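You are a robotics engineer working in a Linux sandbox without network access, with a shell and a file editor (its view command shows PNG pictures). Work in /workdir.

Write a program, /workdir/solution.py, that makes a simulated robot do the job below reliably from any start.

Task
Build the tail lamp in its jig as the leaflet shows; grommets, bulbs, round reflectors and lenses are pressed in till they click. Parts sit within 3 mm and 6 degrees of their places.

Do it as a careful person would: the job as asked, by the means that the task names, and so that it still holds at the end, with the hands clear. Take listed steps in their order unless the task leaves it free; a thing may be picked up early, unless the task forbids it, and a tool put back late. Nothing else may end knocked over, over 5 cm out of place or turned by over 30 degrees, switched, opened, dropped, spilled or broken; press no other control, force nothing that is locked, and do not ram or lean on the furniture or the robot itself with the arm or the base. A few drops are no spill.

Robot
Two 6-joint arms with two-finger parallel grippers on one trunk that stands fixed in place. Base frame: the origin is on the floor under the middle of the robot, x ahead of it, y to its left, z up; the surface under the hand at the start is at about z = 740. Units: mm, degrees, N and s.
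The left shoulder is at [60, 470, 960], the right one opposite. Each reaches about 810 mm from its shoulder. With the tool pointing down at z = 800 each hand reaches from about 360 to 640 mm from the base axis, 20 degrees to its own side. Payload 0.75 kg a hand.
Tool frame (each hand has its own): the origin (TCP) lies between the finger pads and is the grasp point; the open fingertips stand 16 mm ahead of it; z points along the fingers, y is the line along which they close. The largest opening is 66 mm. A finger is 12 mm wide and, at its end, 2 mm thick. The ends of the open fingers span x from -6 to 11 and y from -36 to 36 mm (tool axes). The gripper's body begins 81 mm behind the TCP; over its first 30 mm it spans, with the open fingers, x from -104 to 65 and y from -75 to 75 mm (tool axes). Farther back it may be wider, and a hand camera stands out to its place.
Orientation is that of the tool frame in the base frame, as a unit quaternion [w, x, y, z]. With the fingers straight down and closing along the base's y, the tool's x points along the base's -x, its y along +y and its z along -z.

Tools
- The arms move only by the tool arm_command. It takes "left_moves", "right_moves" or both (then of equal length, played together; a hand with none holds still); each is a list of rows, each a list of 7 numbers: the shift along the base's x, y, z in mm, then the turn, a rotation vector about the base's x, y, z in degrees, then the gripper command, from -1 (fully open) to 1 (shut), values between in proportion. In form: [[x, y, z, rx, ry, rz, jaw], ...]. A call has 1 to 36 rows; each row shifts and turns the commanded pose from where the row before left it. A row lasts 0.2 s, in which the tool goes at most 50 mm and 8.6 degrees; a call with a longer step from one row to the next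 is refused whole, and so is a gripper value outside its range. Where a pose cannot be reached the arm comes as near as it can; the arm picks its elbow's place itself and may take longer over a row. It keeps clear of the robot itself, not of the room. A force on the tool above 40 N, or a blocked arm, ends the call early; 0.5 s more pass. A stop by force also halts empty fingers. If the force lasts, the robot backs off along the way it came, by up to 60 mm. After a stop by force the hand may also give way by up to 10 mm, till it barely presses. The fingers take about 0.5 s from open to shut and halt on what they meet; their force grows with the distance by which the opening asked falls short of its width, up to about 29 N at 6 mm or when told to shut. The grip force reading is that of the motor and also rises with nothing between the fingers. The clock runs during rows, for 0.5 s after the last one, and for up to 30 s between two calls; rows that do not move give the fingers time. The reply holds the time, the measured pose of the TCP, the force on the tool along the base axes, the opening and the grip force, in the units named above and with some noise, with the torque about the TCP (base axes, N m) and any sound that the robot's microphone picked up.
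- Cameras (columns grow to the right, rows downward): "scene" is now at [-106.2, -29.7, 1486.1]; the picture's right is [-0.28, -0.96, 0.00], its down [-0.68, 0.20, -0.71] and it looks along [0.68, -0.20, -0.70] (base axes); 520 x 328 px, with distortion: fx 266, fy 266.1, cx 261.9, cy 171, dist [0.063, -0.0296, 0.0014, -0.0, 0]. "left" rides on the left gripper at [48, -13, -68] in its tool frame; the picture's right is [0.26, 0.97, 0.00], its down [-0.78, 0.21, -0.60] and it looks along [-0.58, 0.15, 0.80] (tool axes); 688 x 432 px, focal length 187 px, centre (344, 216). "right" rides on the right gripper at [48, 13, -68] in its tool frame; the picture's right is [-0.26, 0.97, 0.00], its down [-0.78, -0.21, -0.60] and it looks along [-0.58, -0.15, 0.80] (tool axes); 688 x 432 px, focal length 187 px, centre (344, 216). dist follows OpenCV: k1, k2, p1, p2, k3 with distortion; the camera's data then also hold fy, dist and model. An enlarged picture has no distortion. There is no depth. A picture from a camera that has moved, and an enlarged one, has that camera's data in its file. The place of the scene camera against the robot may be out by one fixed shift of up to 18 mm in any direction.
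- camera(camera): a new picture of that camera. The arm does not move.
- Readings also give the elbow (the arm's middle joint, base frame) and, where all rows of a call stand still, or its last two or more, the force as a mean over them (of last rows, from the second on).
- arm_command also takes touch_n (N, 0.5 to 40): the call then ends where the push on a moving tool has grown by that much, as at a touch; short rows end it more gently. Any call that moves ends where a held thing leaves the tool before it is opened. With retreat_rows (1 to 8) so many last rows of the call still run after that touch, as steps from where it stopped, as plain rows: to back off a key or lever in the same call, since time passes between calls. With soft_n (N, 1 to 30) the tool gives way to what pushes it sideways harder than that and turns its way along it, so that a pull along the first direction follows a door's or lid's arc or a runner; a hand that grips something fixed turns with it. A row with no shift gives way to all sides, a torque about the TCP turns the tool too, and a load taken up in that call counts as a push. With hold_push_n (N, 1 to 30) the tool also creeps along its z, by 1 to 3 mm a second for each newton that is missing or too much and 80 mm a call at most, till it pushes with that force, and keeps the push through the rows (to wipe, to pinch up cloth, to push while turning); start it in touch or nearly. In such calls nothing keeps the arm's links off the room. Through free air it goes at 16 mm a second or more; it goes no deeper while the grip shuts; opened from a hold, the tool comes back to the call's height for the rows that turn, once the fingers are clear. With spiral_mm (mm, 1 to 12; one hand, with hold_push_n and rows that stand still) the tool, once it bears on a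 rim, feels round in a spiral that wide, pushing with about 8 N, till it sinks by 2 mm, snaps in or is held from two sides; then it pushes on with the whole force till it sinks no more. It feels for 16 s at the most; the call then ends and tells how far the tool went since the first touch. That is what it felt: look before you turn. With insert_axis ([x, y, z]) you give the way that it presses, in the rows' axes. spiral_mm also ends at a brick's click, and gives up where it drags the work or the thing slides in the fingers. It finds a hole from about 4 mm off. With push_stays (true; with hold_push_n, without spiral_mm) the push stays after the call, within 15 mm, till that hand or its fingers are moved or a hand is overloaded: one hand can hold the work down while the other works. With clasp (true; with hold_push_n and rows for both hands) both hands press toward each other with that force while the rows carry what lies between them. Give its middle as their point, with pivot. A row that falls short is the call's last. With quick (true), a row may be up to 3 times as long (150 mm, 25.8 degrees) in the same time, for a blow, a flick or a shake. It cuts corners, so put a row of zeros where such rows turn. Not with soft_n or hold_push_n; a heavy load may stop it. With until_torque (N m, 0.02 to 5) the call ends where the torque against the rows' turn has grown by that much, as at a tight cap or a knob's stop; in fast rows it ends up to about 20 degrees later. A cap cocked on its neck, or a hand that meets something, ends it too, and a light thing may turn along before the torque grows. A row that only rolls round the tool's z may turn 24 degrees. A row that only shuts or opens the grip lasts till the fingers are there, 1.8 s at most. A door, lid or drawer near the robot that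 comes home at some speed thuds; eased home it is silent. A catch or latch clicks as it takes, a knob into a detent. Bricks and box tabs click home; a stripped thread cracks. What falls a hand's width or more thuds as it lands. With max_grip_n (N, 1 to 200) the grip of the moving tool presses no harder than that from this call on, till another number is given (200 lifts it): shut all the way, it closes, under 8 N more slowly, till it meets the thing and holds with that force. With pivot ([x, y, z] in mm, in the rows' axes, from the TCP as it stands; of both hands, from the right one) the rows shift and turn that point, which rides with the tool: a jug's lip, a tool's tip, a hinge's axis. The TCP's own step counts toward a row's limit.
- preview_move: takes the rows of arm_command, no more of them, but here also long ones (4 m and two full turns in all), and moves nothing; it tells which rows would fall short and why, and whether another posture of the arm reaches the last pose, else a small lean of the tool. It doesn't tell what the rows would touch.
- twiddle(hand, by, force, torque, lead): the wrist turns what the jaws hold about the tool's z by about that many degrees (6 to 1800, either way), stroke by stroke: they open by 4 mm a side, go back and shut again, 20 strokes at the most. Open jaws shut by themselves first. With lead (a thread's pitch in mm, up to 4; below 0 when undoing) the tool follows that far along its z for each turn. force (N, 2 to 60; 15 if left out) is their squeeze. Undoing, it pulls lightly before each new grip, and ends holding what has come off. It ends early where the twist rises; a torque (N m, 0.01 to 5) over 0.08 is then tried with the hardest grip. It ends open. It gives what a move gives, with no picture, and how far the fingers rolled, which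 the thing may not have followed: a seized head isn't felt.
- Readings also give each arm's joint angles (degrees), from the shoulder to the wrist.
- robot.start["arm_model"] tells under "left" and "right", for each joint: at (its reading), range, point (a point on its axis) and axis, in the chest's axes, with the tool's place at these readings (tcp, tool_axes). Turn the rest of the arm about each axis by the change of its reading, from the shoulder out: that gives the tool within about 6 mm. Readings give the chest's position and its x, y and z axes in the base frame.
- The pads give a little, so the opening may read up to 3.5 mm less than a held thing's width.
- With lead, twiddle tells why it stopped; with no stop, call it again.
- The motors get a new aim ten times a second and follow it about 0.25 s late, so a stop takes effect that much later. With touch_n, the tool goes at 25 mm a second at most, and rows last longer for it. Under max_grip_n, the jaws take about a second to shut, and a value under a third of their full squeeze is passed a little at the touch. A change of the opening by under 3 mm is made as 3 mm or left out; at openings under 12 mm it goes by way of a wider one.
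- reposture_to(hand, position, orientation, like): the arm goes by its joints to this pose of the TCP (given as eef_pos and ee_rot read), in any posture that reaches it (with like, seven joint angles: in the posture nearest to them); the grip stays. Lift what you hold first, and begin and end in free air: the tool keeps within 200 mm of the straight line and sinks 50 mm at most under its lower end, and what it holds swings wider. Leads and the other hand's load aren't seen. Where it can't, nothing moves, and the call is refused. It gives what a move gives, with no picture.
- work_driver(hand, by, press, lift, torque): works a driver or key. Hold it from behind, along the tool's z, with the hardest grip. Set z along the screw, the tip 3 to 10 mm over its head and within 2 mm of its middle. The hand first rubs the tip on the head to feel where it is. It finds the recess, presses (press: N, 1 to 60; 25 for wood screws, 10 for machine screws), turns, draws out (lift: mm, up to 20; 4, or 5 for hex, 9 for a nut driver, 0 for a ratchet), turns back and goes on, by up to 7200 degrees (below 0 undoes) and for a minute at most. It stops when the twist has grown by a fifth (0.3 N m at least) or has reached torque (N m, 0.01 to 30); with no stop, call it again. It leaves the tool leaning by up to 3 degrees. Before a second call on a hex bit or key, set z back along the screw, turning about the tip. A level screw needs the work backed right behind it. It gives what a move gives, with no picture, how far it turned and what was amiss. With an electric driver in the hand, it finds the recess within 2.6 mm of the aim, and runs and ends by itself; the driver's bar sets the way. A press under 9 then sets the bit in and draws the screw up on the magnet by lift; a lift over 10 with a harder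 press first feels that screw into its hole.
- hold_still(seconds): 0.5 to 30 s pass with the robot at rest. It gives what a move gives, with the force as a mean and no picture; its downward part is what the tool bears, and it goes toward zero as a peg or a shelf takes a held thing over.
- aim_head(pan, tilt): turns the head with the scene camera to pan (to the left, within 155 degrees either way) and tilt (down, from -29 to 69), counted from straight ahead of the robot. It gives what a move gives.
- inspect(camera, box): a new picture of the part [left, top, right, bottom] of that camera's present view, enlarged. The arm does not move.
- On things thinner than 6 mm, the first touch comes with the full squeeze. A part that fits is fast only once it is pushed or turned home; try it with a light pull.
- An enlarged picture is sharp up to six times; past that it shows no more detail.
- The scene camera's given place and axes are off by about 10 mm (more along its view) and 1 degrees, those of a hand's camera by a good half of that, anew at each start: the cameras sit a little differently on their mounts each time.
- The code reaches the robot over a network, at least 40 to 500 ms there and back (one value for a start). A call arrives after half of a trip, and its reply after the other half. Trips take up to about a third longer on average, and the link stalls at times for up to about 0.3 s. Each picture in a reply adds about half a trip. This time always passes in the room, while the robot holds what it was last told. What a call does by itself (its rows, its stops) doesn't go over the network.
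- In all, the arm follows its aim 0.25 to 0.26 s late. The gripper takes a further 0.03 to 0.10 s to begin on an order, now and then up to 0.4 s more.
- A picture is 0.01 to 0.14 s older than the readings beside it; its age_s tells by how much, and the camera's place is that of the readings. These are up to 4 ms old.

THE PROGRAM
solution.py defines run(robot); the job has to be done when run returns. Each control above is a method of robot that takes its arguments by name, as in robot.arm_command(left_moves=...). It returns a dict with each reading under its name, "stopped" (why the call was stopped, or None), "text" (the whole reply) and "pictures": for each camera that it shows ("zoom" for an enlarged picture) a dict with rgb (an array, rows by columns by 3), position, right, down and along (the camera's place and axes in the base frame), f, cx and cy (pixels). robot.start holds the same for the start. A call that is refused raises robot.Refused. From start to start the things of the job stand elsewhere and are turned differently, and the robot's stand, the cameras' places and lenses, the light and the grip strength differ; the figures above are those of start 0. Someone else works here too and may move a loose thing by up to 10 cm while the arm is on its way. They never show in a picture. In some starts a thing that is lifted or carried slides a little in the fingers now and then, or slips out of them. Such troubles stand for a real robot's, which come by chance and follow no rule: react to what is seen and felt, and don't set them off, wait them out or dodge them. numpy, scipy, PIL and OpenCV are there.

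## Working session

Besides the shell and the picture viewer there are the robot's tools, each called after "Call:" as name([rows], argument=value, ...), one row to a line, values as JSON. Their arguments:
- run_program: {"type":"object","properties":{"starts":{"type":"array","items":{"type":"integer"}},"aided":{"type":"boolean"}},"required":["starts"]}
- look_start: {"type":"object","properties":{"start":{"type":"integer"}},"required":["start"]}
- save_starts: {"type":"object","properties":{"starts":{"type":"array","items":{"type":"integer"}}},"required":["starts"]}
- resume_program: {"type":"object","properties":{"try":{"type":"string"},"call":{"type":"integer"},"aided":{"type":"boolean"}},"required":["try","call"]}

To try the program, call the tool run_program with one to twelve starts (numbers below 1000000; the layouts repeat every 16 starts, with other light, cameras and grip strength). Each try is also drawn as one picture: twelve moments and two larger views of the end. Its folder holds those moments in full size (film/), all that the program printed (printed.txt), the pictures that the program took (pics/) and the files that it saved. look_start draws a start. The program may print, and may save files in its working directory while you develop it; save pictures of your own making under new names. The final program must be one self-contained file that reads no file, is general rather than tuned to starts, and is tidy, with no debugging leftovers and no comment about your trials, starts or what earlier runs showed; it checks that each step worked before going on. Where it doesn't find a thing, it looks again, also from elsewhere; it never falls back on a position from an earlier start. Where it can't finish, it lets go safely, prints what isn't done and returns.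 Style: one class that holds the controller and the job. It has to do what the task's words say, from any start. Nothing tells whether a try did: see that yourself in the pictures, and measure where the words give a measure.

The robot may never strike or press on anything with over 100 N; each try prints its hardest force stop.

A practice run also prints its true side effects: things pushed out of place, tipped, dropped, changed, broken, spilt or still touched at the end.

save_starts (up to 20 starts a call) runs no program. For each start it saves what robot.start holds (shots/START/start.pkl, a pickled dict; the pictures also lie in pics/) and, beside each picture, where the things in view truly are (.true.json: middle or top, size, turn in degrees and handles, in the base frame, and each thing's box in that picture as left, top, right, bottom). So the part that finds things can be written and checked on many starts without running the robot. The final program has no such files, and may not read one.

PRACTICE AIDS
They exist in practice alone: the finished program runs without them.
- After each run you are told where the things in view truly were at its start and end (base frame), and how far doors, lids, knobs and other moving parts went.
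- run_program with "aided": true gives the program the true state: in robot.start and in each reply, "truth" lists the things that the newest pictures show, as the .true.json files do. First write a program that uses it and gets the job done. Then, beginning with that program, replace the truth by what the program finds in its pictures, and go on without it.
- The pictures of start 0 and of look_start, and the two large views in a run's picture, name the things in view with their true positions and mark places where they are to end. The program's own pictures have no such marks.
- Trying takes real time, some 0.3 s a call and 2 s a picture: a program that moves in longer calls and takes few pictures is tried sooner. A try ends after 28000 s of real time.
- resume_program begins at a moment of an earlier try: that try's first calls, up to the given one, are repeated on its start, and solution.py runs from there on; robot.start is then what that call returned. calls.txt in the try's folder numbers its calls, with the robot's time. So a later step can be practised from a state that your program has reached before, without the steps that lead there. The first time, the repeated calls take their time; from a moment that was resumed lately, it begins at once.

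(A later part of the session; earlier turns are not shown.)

```bash
cd /workdir && ls src dev && wc -l src/* && cat src/a_geo.py src/b_shapes.py
```

```text
dev:
base.py
c1.py
c10.py
c11.py
c2.py
c3.py
c4.py
c5.py
c6.py
c7.py
c8.py
c9.py
calls.py
collect.py
e1.py
e2.py
e3.py
e4.py
e5.py
ed.py
fitlib.py
full.py
harness.py
jigviews.pkl
kin.py
lg.py
lib.py
maps.py
mounts.pkl
pairs.py
replay.py
self.pkl
t1.py
t10.py
t11.py
t12.py
t13.py
t14.py
t15.py
t16.py
t17.py
t18.py
t19.py
t2.py
t20.py
t21.py
t22.py
t23.py
t24.py
t25.py
t26.py
t27.py
t3.py
t4.py
t5.py
t6.py
t7.py
t8.py
t9.py
tr.py
vis.py
x1.py
x2.py
x3.py
x4.py
x5.py
x6.py
x7.py

src:
a_geo.py
b_shapes.py
c_vis.py
d_class.py
e_move.py
f_plan.py
g_job.py
   143 src/a_geo.py
   244 src/b_shapes.py
   281 src/c_vis.py
   476 src/d_class.py
   122 src/e_move.py
   178 src/f_plan.py
   502 src/g_job.py
  1946 total
"""Builds the tail lamp in its jig.

Things are found by colour in the head camera's view and located by fitting their outlines. One Kalman filter
holds their poses together with the errors of the arms and cameras. A planner picks the hand, the grasp and any
regrasp; every grasp and every fit is checked by feel and by sight. Units are mm, degrees, N and s.
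"""
from contextlib import suppress
from types import SimpleNamespace as Record

import cv2
import numpy as np
from numpy.linalg import inv, norm
from scipy.spatial.transform import Rotation

# ---------------------------------------------------------------- geometry


def rot(vector):
    return cv2.Rodrigues(np.radians(np.asarray(vector, float)))[0]


def rotvec(R):
    return Rotation.from_matrix(R[..., :3, :3]).as_rotvec(degrees=True)


def pose(position=(0, 0, 0), R=np.eye(3)):
    T = np.eye(4)
    T[:3, :3], T[:3, 3] = R, position
    return T


def shift(x=0, y=0, z=0):
    return pose((x, y, z))


def turn(x=0, y=0, z=0):
    return pose(R=rot((x, y, z)))


def unit(v):
    return v / np.maximum(norm(v, axis=-1, keepdims=True), 1e-9)


def apply(T, points):
    return np.asarray(points, float) @ T[:3, :3].T + T[:3, 3]


def nudge(T, step):
    return T @ pose(step[:3], rot(step[3:]))


def gap(A, B):
    """The step that nudges pose A onto pose B."""
    D = inv(A) @ B
    return np.r_[D[:3, 3], rotvec(D)]


def adjoint(T):
    """Turns a small step in the axes of T into the same step in the outer axes."""
    A = np.zeros((6, 6))
    A[:3, :3] = A[3:, 3:] = T[:3, :3]
    A[:3, 3:] = np.radians(np.cross(T[:3, 3], T[:3, :3].T).T)
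    return A


def lean(T):
    return np.degrees(np.arccos(np.clip(T[..., 2, 2], -1, 1)))


def bearing(v):
    return np.degrees(np.arctan2(v[..., 1], v[..., 0]))


# ---------------------------------------------------------------- the robot

HANDS = 'left', 'right'
SHOULDER = {'left': np.array([60, 470, 960.]), 'right': np.array([60, -470, 960.])}
MOUNT = {'left': pose([48, -13, -68], rot([-31.16, -23.92, 72.4])),
         'right': pose([48, 13, -68], rot([-25.7, -33.45, 100.85]))}
JOINT_AXES = 2, 1, 1, 2, 1, 2
LINKS = (0, 0, 0), (60, 0, 300), (0, 0, 300), (0, 0, 0), (0, 0, 0), (0, 0, 199.8)
STIFFNESS = np.array([0.75, 4.63, 3.96, 0.18, 0.65, 0.18])  # N m per degree
PINCH = np.array([4, 0, 12.])  # where the finger pads bear, in the tool frame
HULL = np.array([(x, side * y, z) for x, y, z in ((-26, 75, -81), (28, 75, -81), (67, 25, -78), (-105, 22, -96))
                 for side in (-1, 1)] + [(0, 0, -200)])  # the corners of the hand, and the wrist
HULL_ROOM = np.array([15] * 8 + [65])
BENCH = 740
UP = np.array([0, 0, 1.])


def chain(hand, joints):
    """The tool pose, and the step of the tool (in its own axes) for one degree of each joint."""
    T, screws = pose(SHOULDER[hand]), []
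    for axis, angle, link in zip(JOINT_AXES, joints, LINKS):
        screws.append(adjoint(T)[:, 3 + axis])
        T = T @ turn(*np.eye(3)[axis] * angle) @ pose(link)
    return T, adjoint(inv(T)) @ np.transpose(screws)


def forward(hand, joints):
    T = pose(SHOULDER[hand])
    for axis, angle, link in zip(JOINT_AXES, joints, LINKS):
        T = T @ turn(*np.eye(3)[axis] * angle) @ pose(link)
    return T


def inverse(hand, T):
    """Joint angles for one or many tool poses; out of reach the elbow comes out straight."""
    wrist = T[..., :3, 3] - LINKS[5][2] * T[..., :3, 2] - SHOULDER[hand]
    upper, fore, span = norm(LINKS[1]), LINKS[2][2], norm(wrist, axis=-1)
    crook = np.arctan2(LINKS[1][0], LINKS[1][2])
    waist = np.arctan2(wrist[..., 1], wrist[..., 0])
    elbow = np.arccos(np.clip((span ** 2 - upper ** 2 - fore ** 2) / (2 * upper * fore), -1, 1)) + crook
    shoulder = (np.arccos(wrist[..., 2] / span) - crook
                - np.arccos(np.clip((span ** 2 + upper ** 2 - fore ** 2) / (2 * upper * span), -1, 1)))
    M = Rotation.from_euler('ZY', np.stack([waist, shoulder + elbow], -1)).inv().as_matrix() @ T[..., :3, :3]
    return np.degrees(np.stack([waist, shoulder, elbow, np.arctan2(M[..., 1, 2], M[..., 0, 2]),
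                                np.arccos(M[..., 2, 2].clip(-1, 1)), np.arctan2(M[..., 2, 1], -M[..., 2, 0])], -1))


def strain(hand, T, wall):
    """How awkward tool poses are for an arm: about 0 when easy, infinite beyond its range, the trunk or the wall."""
    q = inverse(hand, T)
    room = np.concatenate([np.minimum(q - [-120, -60, 30, -125, 14, -165], [120, 68, 165, 125, 118, 165] - q),
                           leeway(T, wall)], -1)
    cost = np.maximum(1 - room / [1, 7, 25, 80, 20, 30, 15, 25], 0) ** 2 @ [1, 4, 2, 1, 1, 1, 1, 1]
    return np.where((room > 0).all(-1), cost, np.inf)


def leeway(T, wall):
    """How much nearer the hand and wrist may come to the robot's trunk and to the wall on its right."""
    P = HULL @ np.swapaxes(T[..., :3, :3], -1, -2) + T[..., None, :3, 3]
    trunk = (P[..., 0] + (P[..., 2] - 900).clip(0)).min(-1) - 183
    return np.stack([trunk, (P[..., 1] - HULL_ROOM).min(-1) - wall], -1)


def torques(hand, joints, force, point=PINCH):
    """Joint torques (N m) that put a force (base axes) on a point of the tool."""
    T, J = chain(hand, joints)
    f = np.asarray(force, float) @ T[:3, :3]
    return (np.degrees(f @ J[:3]) + np.cross(point, f) @ J[3:]) / 1000


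# ---------------------------------------------------------------- shapes


def loft(colour, rings):
    """A solid skinned over rings of points."""
    V = np.asarray(rings, float)
    W = np.roll(V, -1, 1)
    quads = np.stack([V[:-1], W[:-1], W[1:], V[1:]], 2).reshape(-1, 4, 3)
    areas = np.cross(quads[:, 2] - quads[:, 0], quads[:, 3] - quads[:, 1]) / 2
    normals = unit(areas)
    face = np.arange(len(quads)).reshape(len(V) - 1, -1)
    first = 0 if np.allclose(V[0], V[-1]) else 1
    ends = np.concatenate([np.stack([V, W], 2)[first:-1].reshape(-1, 2, 3),
                           np.stack([V[:-1], V[1:]], 2).reshape(-1, 2, 3)])
    sides = np.concatenate([np.stack([face, np.roll(face, 1, 0)], 2)[first:].reshape(-1, 2),
                            np.stack([face, np.roll(face, 1, 1)], 2).reshape(-1, 2)])
    centre = (V.min((0, 1)) + V.max((0, 1))) / 2
    return Record(colour=colour, points=V.reshape(-1, 3), quads=quads, areas=areas, normals=normals, ends=ends,
                  sides=sides, sharp=(normals[sides[:, 0]] * normals[sides[:, 1]]).sum(1) < 0.8,
                  centre=centre, radius=norm(V - centre, axis=2).max())


def lathe(colour, profile, x=0, y=0, facets=32):
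    a = np.arange(facets) * 2 * np.pi / facets
    circle = np.c_[np.cos(a), np.sin(a), 0 * a] * (1 + 3.3 / facets ** 2)
    return loft(colour, [circle * r + (x, y, z) for r, z in profile])


def tube(colour, inner, outer, low, high, x=0, y=0):
    return lathe(colour, [(inner, low), (outer, low), (outer, high), (inner, high), (inner, low)], x, y, 24)


def plate(colour, outline, low, high):
    edge = np.asarray(outline, float)
    hub = edge * 0 + edge.mean(0)
    return loft(colour, [np.c_[ring, np.full(len(edge), z)]
                         for ring, z in ((hub, low), (edge, low), (edge, high), (hub, high))])


def block(colour, a, b, low, high, x=0, y=0):
    return plate(colour, [(x + a, y + b), (x - a, y + b), (x - a, y - b), (x + a, y - b)], low, high)


def rounded(colour, profile, x=0):
    """A solid of rounded rectangles, each given as half length, half width, corner radius and height."""
    a = np.radians([k * 90 + t for k in range(4) for t in (0, 30, 60, 90)])
    sx, sy = np.repeat([1, -1, -1, 1], 4), np.repeat([1, 1, -1, -1], 4)
    return loft(colour, [np.c_[x + sx * (long - r) + r * np.cos(a), sy * (wide - r) + r * np.sin(a), np.full(16, z)]
                         for long, wide, r, z in profile])


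def finger_shape(opening):
    rings = np.array([[(27, 24, -62), (-29, 24, -62), (-29, 7.7, -62), (27, 7.7, -62)],
                      [(18.04, 21.94, -30), (-17.4, 21.94, -30), (-17.4, 4.51, -30), (18.04, 4.51, -30)],
                      [(8.93, 1.66, 16), (-1.03, 1.66, 15.6), (-1.03, -0.07, 15.6), (8.93, -0.07, 16)],
                      [(4, 0.8, 15.8)] * 4]) + (0, opening / 2, 0)
    return [loft('dark', (rings[rows] * (1, side, 1))[:, ::side])
            for rows in (slice(1, 4), slice(0, 2)) for side in (1, -1)]


def jig_shape():
    pin = [(0, 10), (3.9, 10), (3.9, 26), (1.6, 32), (0, 32)]
    return ([block('brown', 137.5, 80.6, 2, 10, 0, -11), block('white', 118, 26.2, 10, 22, 0, 4),
             block('white', 50, 16.1, 10, 22, 0, -60)]
            + [tube('white', 8.5, 14, 10, 21.7, x, 48) for x in (-92, 0, 92)]
            + [lathe(None, pin, side * x, y, 12)
               for side in (-1, 1) for x, y in ((46, 38.4), (128.4, 5), (93.9, -59.6))])


def housing_shape():
    solids = [plate('dark', [(124, 34), (-124, 34), (-124, -30), (-58, -82), (58, -82), (124, -30)], 0, 4)]
    ear = (7.7, 0.4), (14, 0.4), (14, 5.4), (13.5, 6), (8.7, 6), (7.7, 5), (7.7, 0.4)
    solids += [lathe('dark', ear, x, 48, 24) for x in (-92, 0, 92)]
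    solids += [tube('dark', 3, 12, 4, 12.2, x, -58) for x in (-30, 30)]
    for x in (-92, -27, 27, 92):
        solids += [tube('dark', 0, 14, 4, 14, x), lathe(None, [(0, 14), (11, 14), (11, 21.2), (10.2, 22), (0, 22)], x),
                   block(None, 8.2, 2.7, 22, 22.01, x)]
    wall = (5.9, 5.7, 4), (0, 3, 4), (0, 3, 23), (3.3, 1, 23), (3.3, 1, 28), (4.3, 1, 30), (5.9, 5.7, 30), (5.9, 5.7, 4)
    return solids + [rounded('dark', [(half - inset, 28.05 - inset, r, z) for inset, r, z in wall], x)
                     for x, half in ((-92, 29.05), (0, 58.05), (92, 29.05))]


def lens_shape(colour, half):
    sides = [(half - inset, 28 - inset, 2, z) for inset, z in ((0, 0), (0, 32), (0.5, 34.3), (1.8, 35.9), (3.5, 36.5))]
    return [rounded(colour, [(0, 0, 0, 0), *sides, (0, 0, 0, 36.5)])]


def bulb_shape(colour):
    glass = (0, 14), (8.9, 14), (10, 17.7), (10, 34.9), (8, 39.7), (6, 41), (3, 42), (0, 42)
    return [lathe(colour, glass), tube(None, 0, 8.9, 11.7, 14), block(None, 8, 2.1, 0, 11.7)]


def tray_shape():
    return [block('wood', 154.2, 139.6, 0, 9), block('white', 5.3, 60, 9, 9.1, -145.5)]


def bulb_tray_shape():
    solids = tray_shape()
    for y in (-108, -36, 36, 108):
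        solids += [tube('wood', 0, 9.6, 9, 12.5, 104, y), tube('dark', 0, 10.8, 9, 21.2, 30, y),
                   block(None, 2.3, 8, 21.2, 21.21, 30, y)]
    for y in (-80, 0, 80):
        solids += [tube('dark', 8, 12, 9, 16, -39, y), tube('dark', 4.5, 8.7, 9, 23, -106.5, y)]
    return solids


def kind(shape, symmetry=1, rests=(0,)):
    """symmetry: the number of like turns about z, 0 for a round thing; rests: the tilts at which it lies still."""
    points = np.concatenate([solid.points for solid in shape])
    centre = (points.min(0) + points.max(0)) / 2
    return Record(shape=shape, colour=shape[0].colour, symmetry=symmetry, points=points, centre=centre,
                  height=points[:, 2].max(), radius=norm(points - centre, axis=1).max(), rests=np.array(rests))


KINDS = {
    'jig': kind(jig_shape()),
    'bulb tray': kind(bulb_tray_shape()),
    'lens tray': kind(tray_shape() + [tube('dark', 3.5, 8, 9, 20, -112, y) for y in (15, 90.5)]),
    'housing': kind(housing_shape()),
    'grommet': kind([lathe('dark', [(4.45, 0), (6, 0), (7.6, 1.2), (7.6, 8), (11, 8), (11, 14.7), (9.8, 16),
                                    (5.25, 16), (4.45, 15.2), (4.45, 0)])], 0, (0, 65, 90, 180)),
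    'collar': kind([lathe('brass', [(3, 0), (3.2, 0), (4.25, 1.1), (4.25, 14), (9, 14), (9, 16), (6.5, 16),
                                    (6.5, 23.2), (6, 24), (3, 24), (3, 0)])], 0, (0, 71, 107, 180)),
    'bowl': kind([lathe('chrome', [(11.4, 0), (14, 0), (14, 7), (18.85, 11), (20.9, 16), (21, 20), (21, 26), (19.4, 26),
                                   (19.4, 16.5), (17.5, 12), (11.4, 5.4), (11.4, 0)], facets=40)], 0, (0, 21, 66, 180)),
    'white bulb': kind(bulb_shape('white'), 2, (0, 90)),
    'amber bulb': kind(bulb_shape('amber'), 2, (0, 90)),
    'reflector': kind([lathe('red', [(0, 8), (19, 8), (19, 17), (18, 18), (0, 18)], facets=40),
                       lathe('dark', [(0, 0), (1.7, 0), (2.9, 2.5), (2.9, 8), (0, 8)], facets=16)], 0, (0, 25, 90, 180)),
    'red lens': kind(lens_shape('red', 58), 2),
    'amber lens': kind(lens_shape('amber', 29), 2),
}


# The steps of the leaflet after the housing: each part with its place in the housing's frame.
SEATS = ([('grommet', shift(x, 48, -1)) for x in (-92, 0, 92)]
         + [('collar', shift(x, 48, 1)) for x in (-92, 0, 92)]
         + [('bowl', shift(x, 0, 14)) for x in (-92, -27, 27, 92)]
         + [('white bulb', shift(x, 0, 11)) for x in (-27, 27)]
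         + [('amber bulb', shift(x, 0, 11)) for x in (-92, 92)]
         + [('reflector', shift(x, -58, 4.2)) for x in (-30, 30)]
         + [('red lens', shift(0, 0, 22))]
         + [('amber lens', shift(x, 0, 22)) for x in (-92, 92)])
NEST = shift(0, 0, 22)  # the housing in the jig's frame
SLOTS = [shift(30, y, 10.7) @ turn(z=90) for y in (-108, -36, 36, 108)]  # a bulb in each holder of its tray
RINGS = [(-39, y, 12.5) for y in (-80, 0, 80)]  # the middle of each holder for a grommet
FIXTURES = 'jig', 'bulb tray', 'lens tray'


def attitudes(model):
    """The ways in which a thing may lie, in two lists: the usual and the rest."""
    if model.radius > 40:
        return [[turn(z=a) for a in range(0, 360 // model.symmetry, 10)]]
    spins = (0, 60, 120) if model.symmetry else [0]
    tilts = (30, 60, 90) if model.symmetry else (25, 47, 68, 90, 108, 145)
    return [[turn(z=a) for a in spins] + [turn(x=180)] * (180 in model.rests),
            [turn(z=a) @ turn(x=tilt) @ turn(z=spin) for tilt in tilts for a in range(0, 360, 20) for spin in spins]]


def likelihood(model, W):
    """A bonus for standing upright, and a penalty for a tilt at which the thing could not lie by itself."""
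    return 0.05 * (lean(W) < 8) - 0.012 * np.clip(abs(lean(W) - model.rests).min() - 5, 0, 15)


def handling(holds, low, entry=0, push=0, tips=0, clicks=False, stops=(0,)):
    """How a part is handled.

    holds: its width between the fingers, or for each place where it can be gripped x, y, azimuth and width;
    low: the height down to which the fingers reach; entry: how far above its place it meets the lead-in; push: the
    hardest push on it while it is gripped; tips: the opening at which the fingertips can press on its top;
    clicks: whether it snaps in; stops: the tilts at which it may be put down.
    """
    holds = [(0, 0, 0, holds)] if np.isscalar(holds) else holds
    return Record(holds=holds, low=low, entry=entry, push=push, tips=tips, clicks=clicks, stops=stops)


JIG_HOLDS = ([(x, 4, a, 52) for x in (-66, -60, -22, 22, 60, 66) for a in (0, 180)]
             + [(x, -60, a, 32) for x in (-36, 0, 36) for a in (0, 180)])
HOUSING_HOLDS = ([(x, 0, a, 56) for x in (0, -28, 28) for a in (0, 180)]
                 + [(x, -4, a, 16.7) for x in (-60.5, 60.5) for a in (90, 270)])
BULB_HOLDS = [(0, 0, a, 20) for a in range(0, 180, 10)]
HANDLING = {
    'jig': handling(JIG_HOLDS, 12.5),
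    'housing': handling(HOUSING_HOLDS, 14, entry=10, push=10),
    'grommet': handling(22, 10, entry=6.5, push=8, tips=13, clicks=True, stops=(0, 65, 90)),
    'collar': handling(13, 18.5, entry=14, push=14, tips=7, stops=(0, 71, 107)),
    'bowl': handling(42, 18.5, entry=8, push=10, stops=(0, 66)),
    'white bulb': handling(BULB_HOLDS, 27.5, entry=11, push=22, tips=4, clicks=True, stops=(0, 90)),
    'amber bulb': handling(BULB_HOLDS, 27.5, entry=11, push=22, tips=4, clicks=True, stops=(0, 90)),
    'reflector': handling(38, 10, entry=8, push=22, tips=13, clicks=True, stops=(25, 90)),
    'red lens': handling([(x, 0, 0, 56) for x in (0, -25, 25)], 20, entry=7, push=10, tips=24, clicks=True),
    'amber lens': handling([(x, 0, 0, 56) for x in (0, -14, 14)] + [(0, 0, 90, 58)], 20, entry=7, push=10, tips=24,
                           clicks=True),
}


def likenesses(model):
    """The turns that leave a thing looking the same."""
    return np.array([turn(z=a) for a in range(0, 360, 360 // (model.symmetry or 36))])


def grasps(name):
    """Tool poses in a part's frame: at each of its holds, and tilted about the line on which the fingers close."""
    model, how, options = KINDS[name], HANDLING[name], []
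    for x, y, azimuth, width in how.holds:
        for tilt in np.arange(-60, 61, 7.5) if model.radius > 40 else np.arange(-180, 180, 7.5):
            ahead = abs(rot([0, tilt, 0])[2]) @ (5, 0, 4)  # how far the fingertips reach beyond the pads' middle
            height = (min(how.low + ahead, model.height - 1) if abs(tilt) < 70 else
                      min(how.low + 3, model.height - 2 - ahead) if abs(tilt) > 120 else how.low + 3)
            T = shift(x, y, height) @ turn(z=azimuth) @ turn(y=180 - tilt) @ pose(-PINCH)
            options.append((T, width, tilt, azimuth, 2 * abs(x) / model.radius))
    poses, widths, tilts, azimuths, levers = map(np.array, zip(*options))
    return Record(poses=likenesses(model)[:, None] @ poses, widths=widths, tilts=tilts, azimuths=azimuths, levers=levers)


def squashed(model, across, width):
    """A rubber ring that is squeezed to that width along a direction in its frame."""
    ring, across = model.shape[0], unit(across * (1, 1, 0))
    give, along = 1 - min(width / np.ptp(ring.points[:, 0]), 1), np.cross(across, UP)
    stretch = np.eye(3) - give * np.outer(across, across) + 0.15 * give * np.outer(along, along)
    return kind([loft(ring.colour, ring.points.reshape(-1, 32, 3) @ stretch)], 0, model.rests)


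def footprint(points):
    """A grid over the bottom of the box round some points."""
    (x0, y0, z), (x1, y1, _) = points.min(0), points.max(0)
    return np.array([(x, y, z) for x in np.linspace(x0, x1, 2 + int(x1 - x0) // 12)
                     for y in np.linspace(y0, y1, 2 + int(y1 - y0) // 12)])


def hand_points(opening):
    """Points on the fingers, and on the gripper's body and cameras, in the tool frame."""
    fingers = []
    for z in (*range(16, -15, -3), -19, -24, -30, -40, -50, -62):
        left, right, inner, outer = (np.interp(z, [-62, -30, 16], edge) for edge in
                                     ((-29, -17.4, -1), (27, 18, 9), (7.7, 4.5, 0), (24, 22, 1.7)))
        ring = [(x, y) for x in np.linspace(left, right, 3 if z > 0 else 5) for y in (inner, outer)]
        ring += [(x, (inner + outer) / 2) for x in (left, right) if z < 8]
        fingers += [(x, side * (opening / 2 + y), z) for x, y in ring for side in (-1, 1)]
    body = [np.mgrid[-26:28:5j, -75:75:13j, -81:-80], np.mgrid[-105:-40:6j, -22:22:5j, -96:-95],
            np.mgrid[42:58:2j, -25:25:5j, -65:-64], np.mgrid[67:68, -25:25:5j, -78:-77]]
    return np.array(fingers), np.hstack([part.reshape(3, -1) for part in body]).T
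```

```bash
cd /workdir && cat src/c_vis.py
```

```text
# ---------------------------------------------------------------- outlines in pictures
# Poses here are in the camera's frame. `blockers` are (shape, pose) pairs that may hide a thing, and
# `around` gives them for any pose of that thing.


def project(view, points):
    return view.f * points[..., :2] / np.maximum(points[..., 2:], 1) + view.centre


def hidden(points, blockers):
    """Which of the points lie behind a solid."""
    out, distance = np.zeros(len(points), bool), norm(points, axis=1)
    for shape, T in blockers:
        eye, rays = inv(T)[:3, 3], unit(points) @ T[:3, :3]
        centres = np.array([solid.centre for solid in shape]) - eye
        grazed = (centres ** 2).sum(1) - (rays @ centres.T) ** 2 < [solid.radius ** 2 for solid in shape]
        for k in np.flatnonzero(grazed.any(0)):
            solid, near = shape[k], np.flatnonzero(grazed[:, k] & ~out)
            height = ((solid.quads[:, 0] - eye) * solid.normals).sum(1)
            front = height < 0
            if len(near) and front.any():
                Q = solid.quads[front] - eye
                fans = np.cross(Q, np.roll(Q, -1, 1)).transpose(1, 2, 0)
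                i, j = np.nonzero((rays[near] @ fans <= 1e-6).all(0))
                depth = height[front][j] / np.minimum((rays[near[i]] * solid.normals[front][j]).sum(1), -1e-9)
                out[near[i[depth < distance[near[i]] - 0.8]]] = True
    return out


def visible(view, points, blockers):
    """Indices of the points that show in the picture."""
    uv = project(view, points)
    inside = np.flatnonzero((points[:, 2] > 15) & (uv > 3).all(1) & (uv < view.size - 4).all(1))
    return inside[~hidden(points[inside], blockers)]


def outline(view, shape, T, blockers=(), step=6):
    """Points and directions (in the thing's frame) along its visible edges, and their spacing in pixels."""
    eye, ends = inv(T)[:3, 3], []
    for solid in shape:
        facing = (((eye - solid.quads[:, 0]) * solid.normals).sum(1) > 0)[solid.sides]
        ends.append(solid.ends[(facing[:, 0] != facing[:, 1]) | (facing[:, 0] & solid.sharp)])
    ends = np.concatenate(ends)
    E = apply(T, ends)
    length = norm(unit(E[:, 0]) - unit(E[:, 1]), axis=1) * view.f + 1e-6
    total = np.cumsum(length)
    step = min(step, total[-1] / 200)
    at = np.arange(step / 2, total[-1], step)
    i = np.searchsorted(total, at)
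    t, d = 1 - (total[i] - at) / length[i], norm(E[i], axis=2)
    t = t * d[:, 0] / (t * d[:, 0] + (1 - t) * d[:, 1])
    along = ends[i, 1] - ends[i, 0]
    points = ends[i, 0] + t[:, None] * along
    seen = visible(view, apply(T, points), [*blockers, (shape, T)])
    return points[seen], unit(along[seen]), step


def edge_normals(view, T, points, along):
    uv = project(view, apply(T, points))
    tangent = unit(project(view, apply(T, points + 0.1 * along)) - uv)
    return uv, np.c_[-tangent[:, 1], tangent[:, 0]]


def edge_motion(view, T, points, normals):
    """Pixels that each point moves along its normal for a small step of the thing."""
    C = apply(T, points)
    g = view.f / C[:, 2:] * np.c_[normals, -(normals * C[:, :2]).sum(1) / C[:, 2]] @ T[:3, :3]
    return np.c_[g, np.radians(np.cross(points, g))]


def make_view(camera, rgb, f, cx, cy):
    """A picture with its gradients and, for twelve edge directions, the distance to the nearest such edge."""
    image = cv2.GaussianBlur(np.log(rgb.astype('f4') + 25), (0, 0), 0.9)
    gx, gy = cv2.Sobel(image, -1, 1, 0) / 8, cv2.Sobel(image, -1, 0, 1) / 8
    xx, yy, xy = (gx * gx).sum(2), (gy * gy).sum(2), (gx * gy).sum(2)
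    angle, size = 0.5 * np.arctan2(2 * xy, xx - yy), np.sqrt(xx + yy) * 1e4
    edges = cv2.Canny((size * np.cos(angle)).astype('i2'), (size * np.sin(angle)).astype('i2'), 300, 600,
                      L2gradient=True) > 0
    layers = [~(edges & (np.abs(np.cos(angle - k * np.pi / 12)) > 0.96)) for k in range(12)]
    distances = [cv2.distanceTransform(layer.astype('u1'), cv2.DIST_L2, 3).clip(0, 255).round().astype('u1')
                 for layer in layers]
    return Record(camera=camera, rgb=rgb, f=f, centre=np.array([cx, cy]) - 0.5, size=np.array(rgb.shape[1::-1]),
                  gradients=(gx, gy), distances=np.array(distances))


def nearest_edges(view, uv, normals, reach, faint=0.022):
    """For each outline point the offset to the best picture edge along its normal, and how clean that edge is."""
    s = np.arange(-reach - 1, reach + 1.1, 0.5)
    at = (uv[:, None] + s[:, None] * normals[:, None]).astype('f4')
    aside = np.c_[normals[:, 1], -normals[:, 0]].astype('f4')[:, None]
    gx, gy = (sum(cv2.remap(g, at + k * aside, None, cv2.INTER_CUBIC) for k in (-1.5, 0, 1.5)) / 3
              for g in view.gradients)
    a, b = normals[:, 0, None, None], normals[:, 1, None, None]
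    across, along = norm(gx * a + gy * b, axis=2), norm(gx * b - gy * a, axis=2)
    middle = across[:, 1:-1]
    clean = np.maximum(middle - 1.5 * along[:, 1:-1], 0)
    good = clean ** 2 / (clean ** 2 + faint ** 2) * (middle >= across[:, :-2]) * (middle > across[:, 2:])
    k = (good * clean ** 0.3 * np.exp(-1.5 * (s[1:-1] / reach) ** 2)).argmax(1)
    i = np.arange(len(k))
    before, peak, after = across[i, k], across[i, k + 1], across[i, k + 2]
    fine = 0.25 * (after - before) / np.maximum(2 * peak - before - after, 1e-6)
    return s[k + 1] + fine.clip(-0.25, 0.25), good[i, k]


def search(view, shape, T, around, spread, count=5000):
    """The three poses within about `spread` (a covariance's root) of T whose outline lies best on picture edges."""
    points, along, _ = outline(view, shape, T, around(T))
    if len(points) < 8:
        return [T]
    pick = np.linspace(0, len(points) - 1, min(len(points), 110)).astype(int)
    points = points[pick]
    uv, normals = edge_normals(view, T, points, along[pick])
    width, height = view.size
    layer = np.round(bearing(normals) / 15).astype(int) % 12 * height * width
    Ju, Jv = (edge_motion(view, T, points, normals * 0 + axis) @ spread for axis in np.eye(2))
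    metric = (Ju.T @ Ju + Jv.T @ Jv) / len(points)
    random = np.random.default_rng(0)
    Z = random.standard_normal((count, 6)) * np.linspace(0, 1.5, count)[:, None] ** 0.3
    for blur, keep in zip(np.geomspace(max(np.sqrt(np.trace(metric)) / 5, 2.5), 1.5, 5), (40, 20, 12, 8, 3)):
        u, v = uv[:, 0] + 0.5 + Z @ Ju.T, uv[:, 1] + 0.5 + Z @ Jv.T
        d = view.distances.ravel()[layer + v.clip(0, height - 1).astype(int) * width + u.clip(0, width - 1).astype(int)]
        Z = Z[np.argsort(0.004 * (Z ** 2).sum(1) - (1 / (1 + (d / blur) ** 2)).mean(1))[:1000]]
        best = []
        while len(Z) and len(best) < keep:
            best.append(Z[0])
            Z = Z[((Z - Z[0]) @ metric * (Z - Z[0])).sum(1) > (1.5 * blur) ** 2]
        jitter = np.linalg.cholesky(inv(metric / (0.6 * blur) ** 2 + 4 * np.eye(6)))
        Z = np.repeat(best, count // 2 // len(best), 0)
        Z = np.vstack([best, Z + random.standard_normal(Z.shape) @ jitter.T])
    return [nudge(T, spread @ z) for z in best]


def refine(view, model, T, around, spread):
    """Draws an outline onto the picture's edges; gives the pose, the share that matches and the information won."""
    start, prior = T, inv(spread @ spread.T)
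    free = np.array([1, 1, 1, 1, 1, model.radius > 40])
    for reach in (5, 3.5, 2.5, 2):
        points, along, spacing = outline(view, model.shape, T, around(T))
        if len(points) < 12:
            return Record(T=start, score=0, length=0, information=np.zeros((6, 6)))
        uv, normals = edge_normals(view, T, points, along)
        offset, good = nearest_edges(view, uv, normals, reach)
        J, back, step = edge_motion(view, T, points, normals) * free, gap(T, start), np.zeros(6)
        for scale in reach * np.array([1, 0.6, 0.4, 0.35]):
            weight = good / (1 + ((offset - J @ step) / scale) ** 2) ** 2 / scale ** 2 / (1 + good.sum() / 15)
            step = np.linalg.solve(J.T * weight @ J + prior, J.T @ (weight * offset) + prior @ back)
        T = nudge(T, step)
    noise = np.hypot(0.45, 0.09 * view.f / apply(T, points)[:, 2])
    weight = good / (1 + ((offset - J @ step) / (1.5 * noise)) ** 4)
    information = J.T * (weight / noise ** 2) @ J / (1 + weight.sum() / 10)
    doubt = np.r_[points.mean(0) - inv(T)[:3, 3], 0, 0, 0] * 0.15 / norm(points.std(0))  # size tells distance poorly
    information -= np.outer(information @ doubt, information @ doubt) / (1 + doubt @ information @ doubt)
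    return Record(T=T, score=weight.sum() / (len(weight) + 5), length=len(weight) * spacing, information=information)


def locate(view, model, T, around, spread):
    fits = [refine(view, model, guess, around, spread) for guess in search(view, model.shape, T, around, spread)]
    return max(fits, key=lambda fit: fit.score - 0.003 * (np.linalg.solve(spread, gap(T, fit.T)) ** 2).sum())


def spin_votes(view, model, T, blockers):
    """How well a bulb's flat base matches the picture at each spin, in steps of three degrees."""
    votes, tolerance = np.zeros(60), max(1, 0.22 * view.f / T[2, 3])
    for k in range(60):
        U = T @ turn(z=3 * k)
        points, along, _ = outline(view, model.shape[-1:], U, [*blockers, (model.shape, U)], 2)
        if len(points):
            offset, good = nearest_edges(view, *edge_normals(view, U, points, along), 4, 0.012)
            votes[k] = (good / (1 + (offset / tolerance) ** 2)).sum() / (len(points) + 15)
    return 2 * votes + np.roll(votes, 1) + np.roll(votes, -1)


def stitch(tiles):
    """Joins enlarged pictures of one camera, evening out their exposure; gives rgb, f, cx and cy."""
    f, (height, width) = tiles[0]['f'], tiles[0]['rgb'].shape[:2]
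    cx, cy = (max(tile[key] for tile in tiles) for key in ('cx', 'cy'))
    size = int(cx - min(tile['cx'] for tile in tiles) + width), int(cy - min(tile['cy'] for tile in tiles) + height)
    total, weight = np.zeros((*size[::-1], 3), 'f4'), np.zeros((*size[::-1], 1), 'f4')
    feather = np.outer(*[np.minimum(np.arange(n), np.arange(n)[::-1]).clip(0.01, 8) for n in (height, width)])
    for tile in tiles:
        k = f / tile['f']
        M = np.array([[k, 0, cx - 0.5 - k * (tile['cx'] - 0.5)], [0, k, cy - 0.5 - k * (tile['cy'] - 0.5)]])
        image = cv2.warpAffine(tile['rgb'].astype('f4'), M, size, flags=cv2.INTER_CUBIC, borderMode=cv2.BORDER_REPLICATE)
        share = cv2.warpAffine(feather.astype('f4'), M, size)[..., None]
        both = ((share > 1) & (weight > 1))[..., 0]
        if both.any():
            image *= np.median(total[both] / weight[both] / np.maximum(image[both], 1), axis=0)
        total += share * image
        weight += share
    return (total / np.maximum(weight, 1e-6)).clip(0, 255).astype('u1'), f, cx, cy


# ---------------------------------------------------------------- colours

BENCH_GREEN = 116, 149, 127
# Lowest and highest log(red / green), log(blue / green) and log(green), each less that of the green bench.
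COLOURS = {
    'bench': ((-0.15, -0.08, -1.2), (0.1, 0.08, 0.4)),
    'wood': ((0.36, -0.21, -0.6), (0.47, -0.07, 0.5)),
    'brown': ((0.62, -0.2, -0.9), (0.84, -0.04, -0.2)),
    'dark': ((0.16, -0.02, -3), (0.4, 0.26, -0.5)),
    'white': ((0.2, 0.02, 0.2), (0.35, 0.2, 2)),
    'chrome': ((0.14, -0.03, -0.5), (0.35, 0.2, 2)),
    'brass': ((0.28, -1, -0.7), (0.52, -0.27, 0.5)),
    'amber': ((0.53, -3, -0.6), (1, -0.26, 0.6)),
    'red': ((0.88, -0.2, -1.5), (3, 0.3, 0.3)),
}


def colour_maps(rgb):
    """For each colour, how well every pixel matches it (0 to 1)."""
    log = np.log(cv2.GaussianBlur(rgb.astype('f4'), (0, 0), 1) + 8)
    green = log[..., 1] - np.maximum(log[..., 0], log[..., 2] - 0.05) > 0.08
    bench = np.median(log[green], 0) if green.mean() > 0.03 else np.log(np.float32(BENCH_GREEN))
    r, g, b = np.moveaxis(log - bench, 2, 0)
    hue = np.dstack([r - g, b - g, g])
    margin = np.float32([0.05, 0.05, 0.12])
    return {name: (1 - np.maximum(low - hue, hue - high) / margin).min(2).clip(0, 1).astype('f2')
            for name, (low, high) in zip(COLOURS, np.float32(list(COLOURS.values())))}


def sample(image, uv):
    u, v = np.moveaxis(np.round(uv).astype(int), -1, 0)
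    return image[v.clip(0, image.shape[0] - 1), u.clip(0, image.shape[1] - 1)]


def skin(view, model, T, blockers):
    """Pixels spread over those visible faces of a thing that have its main colour."""
    solids = [solid for solid in model.shape if solid.colour == model.colour]
    quads = np.concatenate([solid.quads for solid in solids])
    weight = (np.concatenate([solid.areas for solid in solids]) @ inv(T)[:3, 3]).clip(0)
    random = np.random.default_rng(0)
    mix = random.dirichlet([0.5] * 4, 80)[..., None]
    points = apply(T, (quads[random.choice(len(quads), 80, p=weight / weight.sum())] * mix).sum(1))
    return project(view, points[visible(view, points, [*blockers, (model.shape, T)])])


def silhouette(view, things, grow):
    mask = np.zeros(view.size[::-1], 'u1')
    for shape, T in things:
        for solid in shape:
            hull = cv2.convexHull(project(view, apply(T, solid.points)).round().astype('i4'))
            cv2.fillConvexPoly(mask, hull, 1)
            cv2.polylines(mask, [hull], True, 1, 2 * round(grow) + 1)
    return mask


def disc(radius):
    span = np.arange(-int(radius), int(radius) + 1)
    return (np.hypot(span, span[:, None]) <= radius + 0.3).astype('u1')


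def blobs(image, radius, count):
    """Centres of the strongest patches of about that radius."""
    k = max(1, int(radius / 6))
    small = cv2.resize(image.astype('f4'), None, fx=1 / k, fy=1 / k, interpolation=cv2.INTER_AREA)
    inner, outer = (cv2.GaussianBlur(small, (0, 0), s * radius / k) for s in (0.45, 0.9))
    response, centres = inner - 0.9 * outer, []
    for _ in range(count):
        _, peak, _, at = cv2.minMaxLoc(response)
        if peak < 0.08:
            break
        centres.append((np.array(at) + 0.5) * k - 0.5)
        cv2.circle(response, at, int(1.1 * radius / k), 0, -1)
    return centres


def slide(view, model, T, blockers, colour, reach):
    """Shifts a guess across the picture by up to `reach` pixels to where edges and colour match best."""
    points, along, _ = outline(view, model.shape, T, blockers, 30)
    patch = skin(view, model, T, blockers)
    if len(points) < 12 or len(patch) < 8:
        return 0, T
    uv, normals = edge_normals(view, T, points, along)
    grid = np.mgrid[-1:1:15j, -1:1:15j].reshape(2, -1).T[:, None] * reach
    u, v = np.moveaxis((uv + grid + 0.5).clip(0, view.size - 1).astype(int), -1, 0)
    d = view.distances[np.round(bearing(normals) / 15).astype(int) % 12, v, u]
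    score = (1 / (1 + (d / max(2, reach / 7)) ** 2)).mean(1) + 0.5 * sample(colour, patch + grid).mean(1)
    return score.max(), shift(*grid[score.argmax(), 0] * T[2, 3] / view.f) @ T
```

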